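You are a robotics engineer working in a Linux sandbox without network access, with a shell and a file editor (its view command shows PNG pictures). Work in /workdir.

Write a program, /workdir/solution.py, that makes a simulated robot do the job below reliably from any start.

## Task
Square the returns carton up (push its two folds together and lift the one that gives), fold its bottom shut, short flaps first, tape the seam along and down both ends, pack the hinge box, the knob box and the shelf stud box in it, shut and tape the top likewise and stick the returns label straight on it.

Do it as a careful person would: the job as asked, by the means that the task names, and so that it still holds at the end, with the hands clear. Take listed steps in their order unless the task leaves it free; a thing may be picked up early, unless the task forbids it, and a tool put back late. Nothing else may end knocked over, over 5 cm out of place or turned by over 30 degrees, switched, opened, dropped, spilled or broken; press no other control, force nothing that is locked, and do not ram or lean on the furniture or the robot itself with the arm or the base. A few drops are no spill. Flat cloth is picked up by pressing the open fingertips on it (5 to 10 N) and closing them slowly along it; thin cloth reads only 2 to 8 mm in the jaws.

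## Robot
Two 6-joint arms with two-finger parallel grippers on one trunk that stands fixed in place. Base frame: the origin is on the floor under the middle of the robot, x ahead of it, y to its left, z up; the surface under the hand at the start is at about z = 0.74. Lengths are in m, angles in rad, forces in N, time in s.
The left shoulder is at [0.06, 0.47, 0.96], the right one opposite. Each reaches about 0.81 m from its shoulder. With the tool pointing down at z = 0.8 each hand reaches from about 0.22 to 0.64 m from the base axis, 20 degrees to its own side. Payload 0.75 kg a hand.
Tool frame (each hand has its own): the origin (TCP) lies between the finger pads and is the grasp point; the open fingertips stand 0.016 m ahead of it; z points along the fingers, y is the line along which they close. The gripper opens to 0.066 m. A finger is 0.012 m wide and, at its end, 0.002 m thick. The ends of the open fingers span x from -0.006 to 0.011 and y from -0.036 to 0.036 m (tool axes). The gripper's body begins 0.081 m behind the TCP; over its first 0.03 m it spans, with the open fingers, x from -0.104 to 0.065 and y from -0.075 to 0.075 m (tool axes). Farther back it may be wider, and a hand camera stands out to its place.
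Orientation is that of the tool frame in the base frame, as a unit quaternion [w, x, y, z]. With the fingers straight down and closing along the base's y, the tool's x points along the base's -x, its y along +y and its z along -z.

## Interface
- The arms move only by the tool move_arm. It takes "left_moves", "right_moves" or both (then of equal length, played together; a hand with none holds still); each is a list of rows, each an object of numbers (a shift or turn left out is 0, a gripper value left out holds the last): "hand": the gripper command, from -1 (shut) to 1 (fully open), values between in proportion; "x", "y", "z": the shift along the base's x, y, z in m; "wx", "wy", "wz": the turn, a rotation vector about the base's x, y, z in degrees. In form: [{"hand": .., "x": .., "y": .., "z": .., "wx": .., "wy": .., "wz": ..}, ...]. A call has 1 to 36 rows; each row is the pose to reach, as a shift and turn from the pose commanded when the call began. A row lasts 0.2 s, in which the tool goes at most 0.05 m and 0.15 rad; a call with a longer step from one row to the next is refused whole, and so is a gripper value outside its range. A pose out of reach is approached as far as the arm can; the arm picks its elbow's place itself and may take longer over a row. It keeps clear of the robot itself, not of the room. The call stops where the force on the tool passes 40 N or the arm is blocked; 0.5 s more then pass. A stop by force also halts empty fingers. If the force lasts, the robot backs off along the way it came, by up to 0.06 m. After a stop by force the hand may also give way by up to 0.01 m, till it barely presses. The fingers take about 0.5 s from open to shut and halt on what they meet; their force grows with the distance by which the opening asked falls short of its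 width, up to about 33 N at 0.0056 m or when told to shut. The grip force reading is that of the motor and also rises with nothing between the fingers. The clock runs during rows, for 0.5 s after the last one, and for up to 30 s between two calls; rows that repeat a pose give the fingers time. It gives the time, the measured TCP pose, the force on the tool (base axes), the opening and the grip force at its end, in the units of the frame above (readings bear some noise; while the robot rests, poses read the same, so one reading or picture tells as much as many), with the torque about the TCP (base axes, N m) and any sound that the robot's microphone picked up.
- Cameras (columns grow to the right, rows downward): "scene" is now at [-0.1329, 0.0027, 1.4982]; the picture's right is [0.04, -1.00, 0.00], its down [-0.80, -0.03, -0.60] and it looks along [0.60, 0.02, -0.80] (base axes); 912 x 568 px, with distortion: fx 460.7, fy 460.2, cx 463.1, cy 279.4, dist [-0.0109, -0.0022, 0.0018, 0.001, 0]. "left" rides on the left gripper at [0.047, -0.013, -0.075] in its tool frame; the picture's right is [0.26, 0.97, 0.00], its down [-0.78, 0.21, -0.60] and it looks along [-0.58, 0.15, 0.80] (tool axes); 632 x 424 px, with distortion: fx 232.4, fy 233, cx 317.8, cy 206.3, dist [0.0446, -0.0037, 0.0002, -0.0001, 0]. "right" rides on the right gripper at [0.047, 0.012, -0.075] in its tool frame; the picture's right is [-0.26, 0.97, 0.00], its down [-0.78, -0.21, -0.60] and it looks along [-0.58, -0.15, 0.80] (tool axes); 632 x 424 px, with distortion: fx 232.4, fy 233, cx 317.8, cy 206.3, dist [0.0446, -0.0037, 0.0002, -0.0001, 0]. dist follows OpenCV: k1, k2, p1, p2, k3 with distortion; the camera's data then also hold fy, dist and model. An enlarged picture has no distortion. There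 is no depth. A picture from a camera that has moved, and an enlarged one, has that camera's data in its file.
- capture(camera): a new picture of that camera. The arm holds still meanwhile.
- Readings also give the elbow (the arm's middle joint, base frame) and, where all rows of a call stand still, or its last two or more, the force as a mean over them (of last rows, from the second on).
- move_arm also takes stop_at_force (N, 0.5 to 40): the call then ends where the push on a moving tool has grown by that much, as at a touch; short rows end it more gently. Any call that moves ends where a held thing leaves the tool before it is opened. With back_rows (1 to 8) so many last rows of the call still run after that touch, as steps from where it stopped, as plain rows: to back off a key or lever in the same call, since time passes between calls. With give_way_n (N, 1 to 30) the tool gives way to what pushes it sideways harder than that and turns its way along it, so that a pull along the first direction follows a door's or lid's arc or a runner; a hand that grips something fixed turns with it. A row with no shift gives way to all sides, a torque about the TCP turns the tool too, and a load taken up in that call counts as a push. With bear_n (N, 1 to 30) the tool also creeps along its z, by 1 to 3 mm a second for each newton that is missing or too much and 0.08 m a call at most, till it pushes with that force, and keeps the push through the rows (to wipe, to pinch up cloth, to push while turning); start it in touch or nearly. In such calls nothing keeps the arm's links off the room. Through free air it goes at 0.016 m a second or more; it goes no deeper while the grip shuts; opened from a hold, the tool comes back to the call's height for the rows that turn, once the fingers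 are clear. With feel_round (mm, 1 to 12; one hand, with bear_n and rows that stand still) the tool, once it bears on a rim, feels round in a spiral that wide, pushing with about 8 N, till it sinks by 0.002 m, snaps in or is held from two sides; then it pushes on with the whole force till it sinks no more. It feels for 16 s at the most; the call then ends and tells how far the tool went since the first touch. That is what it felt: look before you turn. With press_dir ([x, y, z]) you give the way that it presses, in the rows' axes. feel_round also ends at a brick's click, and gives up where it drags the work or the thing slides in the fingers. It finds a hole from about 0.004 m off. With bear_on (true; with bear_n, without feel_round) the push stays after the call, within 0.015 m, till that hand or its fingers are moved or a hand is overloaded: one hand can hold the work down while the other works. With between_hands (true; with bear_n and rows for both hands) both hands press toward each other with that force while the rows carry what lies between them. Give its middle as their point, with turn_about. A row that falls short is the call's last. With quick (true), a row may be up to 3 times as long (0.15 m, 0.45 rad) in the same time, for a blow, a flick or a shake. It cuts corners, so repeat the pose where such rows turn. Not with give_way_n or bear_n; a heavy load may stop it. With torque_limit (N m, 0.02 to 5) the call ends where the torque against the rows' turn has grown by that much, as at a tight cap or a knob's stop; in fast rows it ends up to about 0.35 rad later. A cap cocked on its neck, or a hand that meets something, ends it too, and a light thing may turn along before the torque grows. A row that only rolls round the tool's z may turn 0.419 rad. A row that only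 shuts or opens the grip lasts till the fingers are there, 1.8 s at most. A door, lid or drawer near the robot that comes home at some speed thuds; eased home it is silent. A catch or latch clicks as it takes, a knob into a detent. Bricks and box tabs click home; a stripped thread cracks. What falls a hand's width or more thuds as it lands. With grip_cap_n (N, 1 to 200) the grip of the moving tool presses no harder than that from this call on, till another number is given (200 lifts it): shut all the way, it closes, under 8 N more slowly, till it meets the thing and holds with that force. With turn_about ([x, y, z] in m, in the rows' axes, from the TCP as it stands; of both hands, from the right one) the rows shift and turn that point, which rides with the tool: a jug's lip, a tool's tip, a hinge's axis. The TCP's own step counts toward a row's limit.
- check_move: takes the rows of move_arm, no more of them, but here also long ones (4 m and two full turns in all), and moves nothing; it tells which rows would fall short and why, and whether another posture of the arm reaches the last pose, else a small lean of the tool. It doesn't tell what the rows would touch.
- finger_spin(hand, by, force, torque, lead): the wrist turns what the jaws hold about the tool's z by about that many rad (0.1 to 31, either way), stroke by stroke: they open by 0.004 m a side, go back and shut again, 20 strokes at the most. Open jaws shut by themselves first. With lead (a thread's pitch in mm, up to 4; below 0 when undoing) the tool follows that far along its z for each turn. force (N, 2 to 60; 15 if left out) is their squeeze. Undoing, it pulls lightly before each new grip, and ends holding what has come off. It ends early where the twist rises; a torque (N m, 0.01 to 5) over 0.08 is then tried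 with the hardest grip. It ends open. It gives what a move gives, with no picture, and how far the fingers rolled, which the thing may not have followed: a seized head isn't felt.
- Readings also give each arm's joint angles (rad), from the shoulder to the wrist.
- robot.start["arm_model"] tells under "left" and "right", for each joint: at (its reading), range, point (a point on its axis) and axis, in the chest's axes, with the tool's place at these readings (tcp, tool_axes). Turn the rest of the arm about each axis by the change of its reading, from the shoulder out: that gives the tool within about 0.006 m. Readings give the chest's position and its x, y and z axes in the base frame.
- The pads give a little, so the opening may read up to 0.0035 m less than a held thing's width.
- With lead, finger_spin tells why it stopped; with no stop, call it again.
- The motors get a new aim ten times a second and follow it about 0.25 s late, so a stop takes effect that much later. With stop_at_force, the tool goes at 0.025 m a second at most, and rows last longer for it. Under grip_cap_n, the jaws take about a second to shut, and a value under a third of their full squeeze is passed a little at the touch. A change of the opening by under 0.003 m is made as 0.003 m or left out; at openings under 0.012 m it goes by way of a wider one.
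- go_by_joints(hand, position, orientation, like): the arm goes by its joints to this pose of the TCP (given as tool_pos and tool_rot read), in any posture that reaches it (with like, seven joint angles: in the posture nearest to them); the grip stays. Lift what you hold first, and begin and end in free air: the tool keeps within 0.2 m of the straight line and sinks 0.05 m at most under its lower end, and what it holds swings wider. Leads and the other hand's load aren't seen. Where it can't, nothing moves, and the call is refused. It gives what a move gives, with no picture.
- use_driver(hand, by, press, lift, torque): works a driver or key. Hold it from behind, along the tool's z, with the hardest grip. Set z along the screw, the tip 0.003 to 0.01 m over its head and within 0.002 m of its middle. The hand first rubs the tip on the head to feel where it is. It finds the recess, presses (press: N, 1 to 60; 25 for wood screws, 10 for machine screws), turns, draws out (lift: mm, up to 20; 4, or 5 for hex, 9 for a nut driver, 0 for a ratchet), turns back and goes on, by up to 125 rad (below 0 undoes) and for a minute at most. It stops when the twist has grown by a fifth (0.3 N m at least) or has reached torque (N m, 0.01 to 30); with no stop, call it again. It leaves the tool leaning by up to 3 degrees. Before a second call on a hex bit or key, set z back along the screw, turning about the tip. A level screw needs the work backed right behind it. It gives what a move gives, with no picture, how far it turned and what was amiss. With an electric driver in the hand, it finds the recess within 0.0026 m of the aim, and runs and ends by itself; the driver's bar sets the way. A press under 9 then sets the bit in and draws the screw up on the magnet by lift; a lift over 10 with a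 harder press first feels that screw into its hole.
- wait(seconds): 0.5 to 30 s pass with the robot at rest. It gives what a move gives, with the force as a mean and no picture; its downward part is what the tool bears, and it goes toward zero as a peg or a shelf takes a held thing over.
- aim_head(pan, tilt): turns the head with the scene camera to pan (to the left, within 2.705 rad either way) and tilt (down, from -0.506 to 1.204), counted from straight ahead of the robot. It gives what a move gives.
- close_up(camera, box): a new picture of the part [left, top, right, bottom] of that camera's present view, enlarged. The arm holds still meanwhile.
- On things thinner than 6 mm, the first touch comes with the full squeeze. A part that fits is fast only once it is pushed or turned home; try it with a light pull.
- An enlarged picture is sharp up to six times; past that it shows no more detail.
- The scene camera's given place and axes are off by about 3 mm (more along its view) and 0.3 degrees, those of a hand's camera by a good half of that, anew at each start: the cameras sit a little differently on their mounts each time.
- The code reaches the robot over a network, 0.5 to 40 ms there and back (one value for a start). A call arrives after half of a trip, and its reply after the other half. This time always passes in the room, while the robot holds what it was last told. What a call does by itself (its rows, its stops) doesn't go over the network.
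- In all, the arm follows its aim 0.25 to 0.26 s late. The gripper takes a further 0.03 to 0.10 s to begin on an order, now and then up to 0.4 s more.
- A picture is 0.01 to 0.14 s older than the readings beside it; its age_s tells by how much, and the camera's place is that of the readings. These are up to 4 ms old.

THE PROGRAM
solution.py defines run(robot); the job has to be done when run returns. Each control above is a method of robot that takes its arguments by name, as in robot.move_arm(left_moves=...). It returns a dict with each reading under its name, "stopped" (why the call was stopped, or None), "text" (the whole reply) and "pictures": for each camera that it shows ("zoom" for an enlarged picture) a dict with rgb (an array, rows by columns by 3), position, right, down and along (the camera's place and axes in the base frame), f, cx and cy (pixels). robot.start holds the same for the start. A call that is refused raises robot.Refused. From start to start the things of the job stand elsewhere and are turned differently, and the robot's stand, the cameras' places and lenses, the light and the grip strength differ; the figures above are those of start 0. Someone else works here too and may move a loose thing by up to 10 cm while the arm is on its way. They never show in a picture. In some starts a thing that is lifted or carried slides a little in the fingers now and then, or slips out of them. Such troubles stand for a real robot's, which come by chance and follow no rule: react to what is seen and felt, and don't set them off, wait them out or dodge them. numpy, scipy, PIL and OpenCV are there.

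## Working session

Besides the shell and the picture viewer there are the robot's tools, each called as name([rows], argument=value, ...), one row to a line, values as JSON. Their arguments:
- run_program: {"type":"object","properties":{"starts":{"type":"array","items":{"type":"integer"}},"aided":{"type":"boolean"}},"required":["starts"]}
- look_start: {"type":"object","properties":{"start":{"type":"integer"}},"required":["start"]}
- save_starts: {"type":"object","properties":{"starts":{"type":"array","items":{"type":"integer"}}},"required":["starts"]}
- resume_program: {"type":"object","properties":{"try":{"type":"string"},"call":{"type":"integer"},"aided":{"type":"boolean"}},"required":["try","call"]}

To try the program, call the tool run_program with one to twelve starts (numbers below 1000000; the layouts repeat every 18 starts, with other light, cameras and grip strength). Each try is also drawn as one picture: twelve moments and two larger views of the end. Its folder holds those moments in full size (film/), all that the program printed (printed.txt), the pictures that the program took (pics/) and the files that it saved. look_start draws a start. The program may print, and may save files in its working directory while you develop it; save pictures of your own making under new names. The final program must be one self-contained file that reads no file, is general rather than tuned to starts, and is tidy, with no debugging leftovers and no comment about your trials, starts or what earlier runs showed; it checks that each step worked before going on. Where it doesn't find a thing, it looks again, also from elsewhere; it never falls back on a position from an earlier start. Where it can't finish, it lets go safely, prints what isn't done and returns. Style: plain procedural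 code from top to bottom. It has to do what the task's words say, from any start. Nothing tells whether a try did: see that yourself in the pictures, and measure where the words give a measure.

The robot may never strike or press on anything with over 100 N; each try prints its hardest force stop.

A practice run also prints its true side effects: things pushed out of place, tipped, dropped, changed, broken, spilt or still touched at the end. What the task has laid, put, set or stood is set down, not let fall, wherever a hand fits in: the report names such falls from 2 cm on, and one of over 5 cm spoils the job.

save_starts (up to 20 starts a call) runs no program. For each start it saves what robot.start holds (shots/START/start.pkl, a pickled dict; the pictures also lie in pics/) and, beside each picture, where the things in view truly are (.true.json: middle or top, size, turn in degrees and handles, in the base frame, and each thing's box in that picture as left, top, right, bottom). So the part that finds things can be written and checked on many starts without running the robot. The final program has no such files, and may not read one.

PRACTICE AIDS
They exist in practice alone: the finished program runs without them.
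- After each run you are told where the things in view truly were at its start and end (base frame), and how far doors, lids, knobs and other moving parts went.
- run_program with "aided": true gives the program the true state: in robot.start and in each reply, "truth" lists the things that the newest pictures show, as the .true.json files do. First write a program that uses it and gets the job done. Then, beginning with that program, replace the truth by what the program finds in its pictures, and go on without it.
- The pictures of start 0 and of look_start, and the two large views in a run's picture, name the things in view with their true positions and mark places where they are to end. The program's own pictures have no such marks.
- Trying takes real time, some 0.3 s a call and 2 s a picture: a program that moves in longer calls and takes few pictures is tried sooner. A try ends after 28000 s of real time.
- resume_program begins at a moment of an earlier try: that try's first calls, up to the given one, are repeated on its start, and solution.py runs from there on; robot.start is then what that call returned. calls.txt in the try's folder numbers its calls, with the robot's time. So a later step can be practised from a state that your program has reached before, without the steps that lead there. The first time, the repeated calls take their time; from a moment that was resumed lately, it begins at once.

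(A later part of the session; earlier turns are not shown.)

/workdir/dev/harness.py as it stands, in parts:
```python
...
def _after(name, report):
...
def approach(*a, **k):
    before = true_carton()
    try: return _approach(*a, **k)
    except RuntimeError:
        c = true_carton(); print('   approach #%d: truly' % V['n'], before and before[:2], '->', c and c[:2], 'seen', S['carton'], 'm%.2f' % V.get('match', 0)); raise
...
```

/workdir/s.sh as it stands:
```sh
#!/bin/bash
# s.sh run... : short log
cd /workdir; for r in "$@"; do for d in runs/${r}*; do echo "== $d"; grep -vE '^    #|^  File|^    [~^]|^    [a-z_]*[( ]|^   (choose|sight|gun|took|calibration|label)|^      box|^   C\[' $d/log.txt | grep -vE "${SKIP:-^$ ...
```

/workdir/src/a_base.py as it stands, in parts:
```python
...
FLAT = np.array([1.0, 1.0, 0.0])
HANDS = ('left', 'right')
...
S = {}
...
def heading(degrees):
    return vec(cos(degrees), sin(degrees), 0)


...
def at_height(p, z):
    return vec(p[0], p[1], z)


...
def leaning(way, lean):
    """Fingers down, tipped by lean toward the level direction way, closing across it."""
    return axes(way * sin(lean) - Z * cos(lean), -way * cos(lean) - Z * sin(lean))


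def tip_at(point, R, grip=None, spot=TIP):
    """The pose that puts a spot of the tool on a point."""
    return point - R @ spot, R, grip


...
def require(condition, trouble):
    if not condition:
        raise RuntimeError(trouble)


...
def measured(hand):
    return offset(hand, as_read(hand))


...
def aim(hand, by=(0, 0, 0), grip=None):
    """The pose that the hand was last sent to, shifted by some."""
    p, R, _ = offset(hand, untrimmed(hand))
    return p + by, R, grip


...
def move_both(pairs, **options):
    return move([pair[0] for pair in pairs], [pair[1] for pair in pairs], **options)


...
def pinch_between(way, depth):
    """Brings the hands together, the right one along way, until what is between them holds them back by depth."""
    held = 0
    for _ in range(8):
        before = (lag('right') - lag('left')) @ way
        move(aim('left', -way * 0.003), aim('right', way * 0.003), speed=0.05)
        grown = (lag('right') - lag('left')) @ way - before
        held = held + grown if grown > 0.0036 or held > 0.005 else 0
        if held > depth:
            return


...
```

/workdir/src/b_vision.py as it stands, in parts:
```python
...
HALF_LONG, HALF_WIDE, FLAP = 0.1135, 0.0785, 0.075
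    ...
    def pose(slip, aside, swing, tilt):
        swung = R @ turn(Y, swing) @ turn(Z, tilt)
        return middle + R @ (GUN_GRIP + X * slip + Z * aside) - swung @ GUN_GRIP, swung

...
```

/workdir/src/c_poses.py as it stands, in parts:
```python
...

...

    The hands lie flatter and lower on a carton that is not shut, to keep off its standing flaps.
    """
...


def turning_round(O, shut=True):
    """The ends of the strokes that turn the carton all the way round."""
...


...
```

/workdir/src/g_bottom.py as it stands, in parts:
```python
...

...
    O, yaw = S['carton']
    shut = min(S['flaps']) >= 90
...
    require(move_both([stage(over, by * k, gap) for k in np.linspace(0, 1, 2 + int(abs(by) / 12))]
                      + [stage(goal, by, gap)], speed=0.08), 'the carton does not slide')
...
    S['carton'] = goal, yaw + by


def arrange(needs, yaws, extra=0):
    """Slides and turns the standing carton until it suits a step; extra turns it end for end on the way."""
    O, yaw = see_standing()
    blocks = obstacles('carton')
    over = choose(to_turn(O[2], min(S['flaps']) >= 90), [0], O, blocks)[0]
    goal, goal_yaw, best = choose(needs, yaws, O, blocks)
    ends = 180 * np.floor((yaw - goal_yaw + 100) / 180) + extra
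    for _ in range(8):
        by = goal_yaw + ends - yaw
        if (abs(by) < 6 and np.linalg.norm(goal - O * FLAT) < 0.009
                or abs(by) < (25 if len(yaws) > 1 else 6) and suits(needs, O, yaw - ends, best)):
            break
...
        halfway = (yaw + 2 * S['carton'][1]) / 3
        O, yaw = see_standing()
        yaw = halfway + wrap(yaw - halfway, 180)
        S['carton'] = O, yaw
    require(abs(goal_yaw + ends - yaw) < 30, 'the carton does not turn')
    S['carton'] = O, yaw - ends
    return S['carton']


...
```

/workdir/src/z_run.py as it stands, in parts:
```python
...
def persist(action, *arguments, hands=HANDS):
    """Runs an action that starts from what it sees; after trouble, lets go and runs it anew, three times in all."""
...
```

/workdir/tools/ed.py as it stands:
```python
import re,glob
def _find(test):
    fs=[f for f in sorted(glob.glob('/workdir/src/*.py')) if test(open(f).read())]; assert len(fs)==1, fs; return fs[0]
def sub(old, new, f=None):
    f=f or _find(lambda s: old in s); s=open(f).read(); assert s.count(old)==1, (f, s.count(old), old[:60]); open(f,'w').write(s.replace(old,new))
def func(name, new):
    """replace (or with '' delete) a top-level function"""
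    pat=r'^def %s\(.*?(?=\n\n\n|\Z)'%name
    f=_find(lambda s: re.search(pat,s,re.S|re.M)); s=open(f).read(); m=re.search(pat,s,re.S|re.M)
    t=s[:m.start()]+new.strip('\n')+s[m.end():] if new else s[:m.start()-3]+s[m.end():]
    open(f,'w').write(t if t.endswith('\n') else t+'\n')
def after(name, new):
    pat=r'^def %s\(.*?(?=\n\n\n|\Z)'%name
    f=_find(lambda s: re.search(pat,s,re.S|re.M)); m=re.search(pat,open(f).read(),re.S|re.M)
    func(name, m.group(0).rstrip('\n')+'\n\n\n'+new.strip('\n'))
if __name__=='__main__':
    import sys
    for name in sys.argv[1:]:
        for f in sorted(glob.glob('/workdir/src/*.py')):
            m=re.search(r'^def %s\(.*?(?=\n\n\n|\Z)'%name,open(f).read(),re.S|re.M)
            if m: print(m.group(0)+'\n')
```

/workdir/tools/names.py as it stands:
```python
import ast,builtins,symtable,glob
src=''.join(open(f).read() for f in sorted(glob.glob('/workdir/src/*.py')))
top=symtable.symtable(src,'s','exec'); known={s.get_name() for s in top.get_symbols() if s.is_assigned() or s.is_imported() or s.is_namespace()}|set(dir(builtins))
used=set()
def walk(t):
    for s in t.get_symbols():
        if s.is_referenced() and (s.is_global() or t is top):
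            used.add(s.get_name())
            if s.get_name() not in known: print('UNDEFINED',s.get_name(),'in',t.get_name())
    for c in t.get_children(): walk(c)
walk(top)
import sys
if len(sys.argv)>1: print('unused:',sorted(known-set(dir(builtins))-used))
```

```bash
cd /workdir && PYTHONPATH=tools python3 - <<'P'
from ed import *
func('turning', '''def turning(O, yaw, corner, gap, shut=True):
    """Open fingers astride two opposite corners; corner is the heading in which the left one of these points.

    The hands lie flatter and lower on a carton that is not shut, to keep off its standing flaps.
    """
    u, n, out = heading(yaw), heading(yaw + 90), heading(corner)
    lean, height = (38, 0.025) if shut else (58, -0.005)
    swerve = np.clip(90 - corner, -28, 28)
    spot = u * HALF_LONG * np.sign(out @ u) + n * HALF_WIDE * np.sign(out @ n) + out * gap - heading(corner - swerve) * 0.033
    way, middle = heading(corner + swerve), O + Z * height
    return tip_at(middle + spot, leaning(-way, lean), 1), tip_at(middle - spot, leaning(way, lean), 1)
''')
func('turning_round', '''def turning_round(O, shut=True):
    """The ends of the strokes that turn the carton all the way round."""
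    return [turning(O, corner - side, corner, 0.025, shut) for corner in (44, 136) for side in (45, 135)]
''')
func('next_stroke','')
func('stroke', '''def stroke(goal_yaw, over, goal):
    """Takes the carton by two corners, slides it to over and turns it toward goal_yaw; once there, slides it to goal."""
    O, yaw = S['carton']
    shut = min(S['flaps']) >= 90
    corner, by = max(((a, np.clip(a + goal_yaw - yaw, min(a, 42), max(a, 138)) - a)
                      for a in yaw + 45 + 90 * np.arange(-8, 9) if 35 < a < 145),
                     key=lambda option: abs(option[1]) - 0.01 * abs(option[0] - 90))
    last = abs(yaw + by - goal_yaw) < 1
    over, goal = (O + goal) / 2 if last and abs(by) < 30 else over, at_height(goal if last else over, O[2])
    stage = lambda place, turned, gap: turning(at_height(place, O[2]), yaw + turned, corner + turned, gap, shut)
    approach(*stage(O, 0, 0.028))
    move_both([stage(O, 0, 0.008)], speed=0.08)
    pinch_between(heading(corner), 0.011 if shut else 0.005)
    gap = (aim('left')[0] - aim('right')[0] - np.subtract(*[pose[0] for pose in stage(O, 0, 0)])) @ heading(corner) / 2
    require(move_both([stage(over, by * k, gap) for k in np.linspace(0, 1, 2 + int(abs(by) / 12))]
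                      + [stage(goal, by, gap)], speed=0.08), 'the carton does not slide')
    miss = np.mean([pose[0] - measured(hand)[0] for hand, pose in zip(HANDS, stage(goal, by, gap))], axis=0)
    move_both([stage(goal + miss, by, gap), stage(goal + miss / 2, by, 0.035)], speed=0.08)
    S['carton'] = goal, yaw + by
''')
sub("""
    def step():
        (O, yaw), by = S['carton'], goal_yaw + ends - S['carton'][1]
        normal, part = next_stroke(yaw, by, goal - O)
        stroke(normal, part, over if abs(part) > 35 else goal, over if abs(by - part) > 50 else goal)

    for _ in range(9):""","""    for _ in range(8):""")
sub("persist(step)","persist(stroke, goal_yaw + ends, over, goal)")
sub("np.linalg.norm(goal - O * FLAT) < 0.012","np.linalg.norm(goal - O * FLAT) < 0.009")
P
python3 - <<'P'
s=open('/workdir/dev/harness.py').read()
import re
s=re.sub(r"_after\('stroke'.*\n", "_after('stroke', lambda r, *a: print('   stroke ->', S['carton'][0][:2], round(S['carton'][1])))\n", s)
open('/workdir/dev/harness.py','w').write(s)
P
./b.sh -r 109_start5 497 'V["keep"]=1
for k in range(3): arrange(to_tape(BOTTOM_UP), SEAM_YAWS, 180*(0,1,-1)[k])'; ls dev/pl*.py
```

```text
built
dev/pl1.py
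dev/pl2.py
dev/pl3.py
dev/pl4.py
dev/pl5.py
```

resume_program(try="109_start5", call=497, aided=true)

```text
start 5: the program ran to its end; ended at 698 s after 101 calls; force stops 0; side effects: none; picture: runs/113_start5/film.png
truly, at the start (base frame, m): hinge box middle [0.448, 0.242, 0.759], turned 179.0 degrees; returns carton inside top [0.463, -0.145, 0.818], turned -100.0 degrees; knob box middle [0.351, 0.072, 0.759], turned 33.0 degrees; shelf stud box middle [0.526, 0.04, 0.754], turned 158.0 degrees; returns label middle [0.585, 0.174, 0.815], turned -97.0 degrees; returns carton left bottom flap middle [0.429, -0.103, 0.748], turned to 0.0 degrees (shut 90.0, open 0.0); returns carton front bottom flap middle [0.419, -0.137, 0.742], turned to 0.0 degrees (shut 90.0, open 0.0); returns carton back bottom flap middle [0.394, -0.285, 0.751], turned to 0.0 degrees (shut 90.0, open 0.0); returns carton left wall middle [0.513, -0.118, 0.748], turned to 2.0 degrees (shut 90.0, open 0.0); returns carton right bottom flap middle [0.392, -0.32, 0.744], turned to -0.0 degrees (shut 90.0, open 0.0); returns carton back wall middle [0.482, -0.3, 0.751], turned to 178.0 degrees (shut 90.0, open 0.0); returns carton left top flap middle [0.596, -0.132, 0.748], turned to 0.0 degrees (shut 90.0, open 0.0); returns carton front top flap middle [0.594, -0.167, 0.742], turned to 0.0 degrees (shut 90.0, open 0.0); returns carton back top flap middle [0.569, -0.315, 0.751], turned to 0.0 degrees (shut 90.0, open 0.0)
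truly, at the end (base frame, m): returns carton middle [0.456, 0.017, 0.866], turned 155.0 degrees; hinge box middle [0.441, 0.31, 0.759], turned 28.0 degrees; returns carton inside top [0.424, -0.052, 0.911], turned 155.0 degrees; knob box middle [0.343, 0.372, 0.759], turned -150.0 degrees; shelf stud box middle [0.589, 0.331, 0.754], turned 90.0 degrees; returns label middle [0.585, 0.174, 0.815], turned -97.0 degrees; returns carton left bottom flap middle [0.492, -0.085, 0.913], turned to 90.5 degrees (shut 90.0, open 0.0); returns carton left wall middle [0.528, -0.1, 0.866], turned to 91.8 degrees (shut 90.0, open 0.0); returns carton right wall middle [0.324, -0.007, 0.866], turned to 91.8 degrees (shut 90.0, open 0.0); returns carton right bottom flap middle [0.359, -0.021, 0.912], turned to 91.8 degrees (shut 90.0, open 0.0); returns carton back wall middle [0.396, -0.124, 0.866], turned to 88.2 degrees (shut 90.0, open 0.0); returns carton back bottom flap middle [0.412, -0.089, 0.917], turned to 90.1 degrees (shut 90.0, open 0.0); returns carton front bottom flap middle [0.44, -0.017, 0.917], turned to 90.1 degrees (shut 90.0, open 0.0); returns carton right top flap middle [0.324, -0.006, 0.782], turned to -0.9 degrees (shut 90.0, open 0.0); returns carton left top flap middle [0.528, -0.1, 0.782], turned to -1.2 degrees (shut 90.0, open 0.0); returns carton back top flap middle [0.396, -0.124, 0.778], turned to 0.4 degrees (shut 90.0, open 0.0)
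truly, parts that move: returns carton left bottom flap turns from 90 (shut) to 0 (open) degrees: 0 at the start, 0 to 90.7 on the way, 90.5 at the end; returns carton front bottom flap turns from 90 (shut) to 0 (open) degrees: 0 at the start, 0 to 90.3 on the way, 90.1 at the end; returns carton back bottom flap turns from 90 (shut) to 0 (open) degrees: 0 at the start, 0 to 90.2 on the way, 90.1 at the end; returns carton left wall turns from 90 (shut) to 0 (open) degrees: 2 at the start, 2 to 92.4 on the way, 91.8 at the end; returns carton right bottom flap turns from 90 (shut) to 0 (open) degrees: -0 at the start, -0 to 91.9 on the way, 91.8 at the end; returns carton back wall turns from 90 (shut) to 0 (open) degrees: 178 at the start, 87.6 to 178 on the way, 88.2 at the end; returns carton left top flap turns from 90 (shut) to 0 (open) degrees: 0 at the start, -1.2 to 0 on the way, -1.2 at the end; returns carton front top flap turns from 90 (shut) to 0 (open) degrees: 0 at the start, -0.1 to 1.7 on the way, 0.3 at the end
```

```bash
cd /workdir && W=170 ./s.sh $(ls runs | tail -1) | sed 's/ th8.*//; s/array//g'; grep choose runs/$(ls runs | tail -1)/log.txt | head -2
```

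```text
== runs/113_start5
 c #498 [0.459 -0.062] -18.2 [] m0.89 
 stroke -> [0.43 -0.06] -30
 c #512 [0.422 -0.054] -19.7 [] m0.97 err [-2 6] 0.3
MARK 512 arrange t=615 O[0.424 -0.06 0.866] y160.0
 c #513 [0.422 -0.054] -19.7 [] m0.97 err [-2 6] 0.3
 stroke -> [0.42 -0.01] 3
 c #526 [0.419 -0.007] 7.0 [] m0.95 err [-0 6] 0.0
 stroke -> [0.42 -0.01] 93
 c #540 [0.42 -0.014] 81.1 [] m0.96 err [2 3] 1.1 th92.4 bb=90 fb=90 lb=91 rb=92 
 stroke -> [0.43 -0.05] 150
 c #555 [0.423 -0.052] 148.9 [] m0.95 err [-1 7] 0.9
MARK 555 arrange t=657 O[0.424 -0.059 0.866] y-32.0
 c #556 [0.425 -0.053] -30.7 [] m0.98 err [1 6] 1.3
 stroke -> [0.42 -0.01] -93
 c #569 [0.426 -0.012] -87.2 [] m0.98 err [1 6] -0.2
 stroke -> [0.42 -0.01] -183
 c #583 [0.416 -0.013] -183.0 [] m0.96 err [-2 5] 1.0 th91.8 bb=90 fb=90 lb=91 rb=92 
 stroke -> [0.43 -0.05] -210
 c #597 [0.425 -0.047] -204.3 [] m0.96 err [-1 6] 0.7 th91.8 bb=90 fb=90 lb=90 rb=92 
MARK 597 arrange t=697 O[0.426 -0.054 0.866] y155.0 th91.8 bb=90 fb=90 lb=90 rb=92 
   choose to_turn [ 0.42 -0.01] 0 20
   choose to_tape [ 0.43 -0.06] -30 30
```

```bash
cd /workdir && ls && ls src && wc -l src/*.py && cat b.sh
```

```text
__pycache__
b.sh
b_old.sh
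dev
m.png
m2.png
o.sh
p.sh
pics
runs
s.sh
shots
solution.py
src
start0
t1.py
tools
a_base.py
b_vision.py
c_poses.py
d_places.py
e_find.py
f_boxes.py
g_bottom.py
h_tape.py
i_tape.py
j_pack.py
k_label.py
z_run.py
   473 src/a_base.py
   388 src/b_vision.py
   243 src/c_poses.py
   113 src/d_places.py
   189 src/e_find.py
   130 src/f_boxes.py
   276 src/g_bottom.py
    89 src/h_tape.py
   123 src/i_tape.py
    26 src/j_pack.py
    56 src/k_label.py
    99 src/z_run.py
  2205 total
#!/bin/bash
# b.sh [-r rundir call] 'plan code'  : dev build (src + harness);  b.sh final : the real program
cd /workdir
if [ "$1" = "final" ]; then cat src/*.py > solution.py; python3 -m py_compile solution.py && echo built final; exit; fi
python3 - "$@" <<'P'
import sys,pickle,base64,zlib,glob
a=sys.argv[1:]; B=0; ST=[]
while a and a[0]=='-r':
    st=pickle.load(open(glob.glob('runs/%s*'%a[1])[0]+'/states.pkl','rb'))[int(a[2])]; d=pickle.loads(st); r=d['reading']
    if 'drawings' not in d:
        d['drawings']=pickle.load(open('dev/drawings.pkl','rb'))[int(a[1].split('start')[1])]; st=pickle.dumps(d)
    ST.append((int(a[2]),[float(v) for v in list(r['left_tool_pos'])+list(r['right_tool_pos'])+[r['t']/1000]],base64.b64encode(zlib.compress(st)).decode())); a=a[3:]
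trace='get_bearings hang_gun shift_box drag_flat push_folds stand_up make_square lay_short_flaps sink_short_flaps arrange fold_short fold_long take_gun put_gun_back tape_seam turn_over spread_flaps pack_box take_label stick_label'
src=''.join(open(f).read() for f in sorted(glob.glob('src/*.py')))
open('solution.py','w').write(src+'\n_BASE = %d; _STATE = %r; _PLAN = %r; _TRACE = %r\n'%(B,ST,a[0] if a else '',trace)+open('dev/harness.py').read())
P
python3 -c "exec(open('solution.py').read())" && python3 tools/names.py && echo built
```

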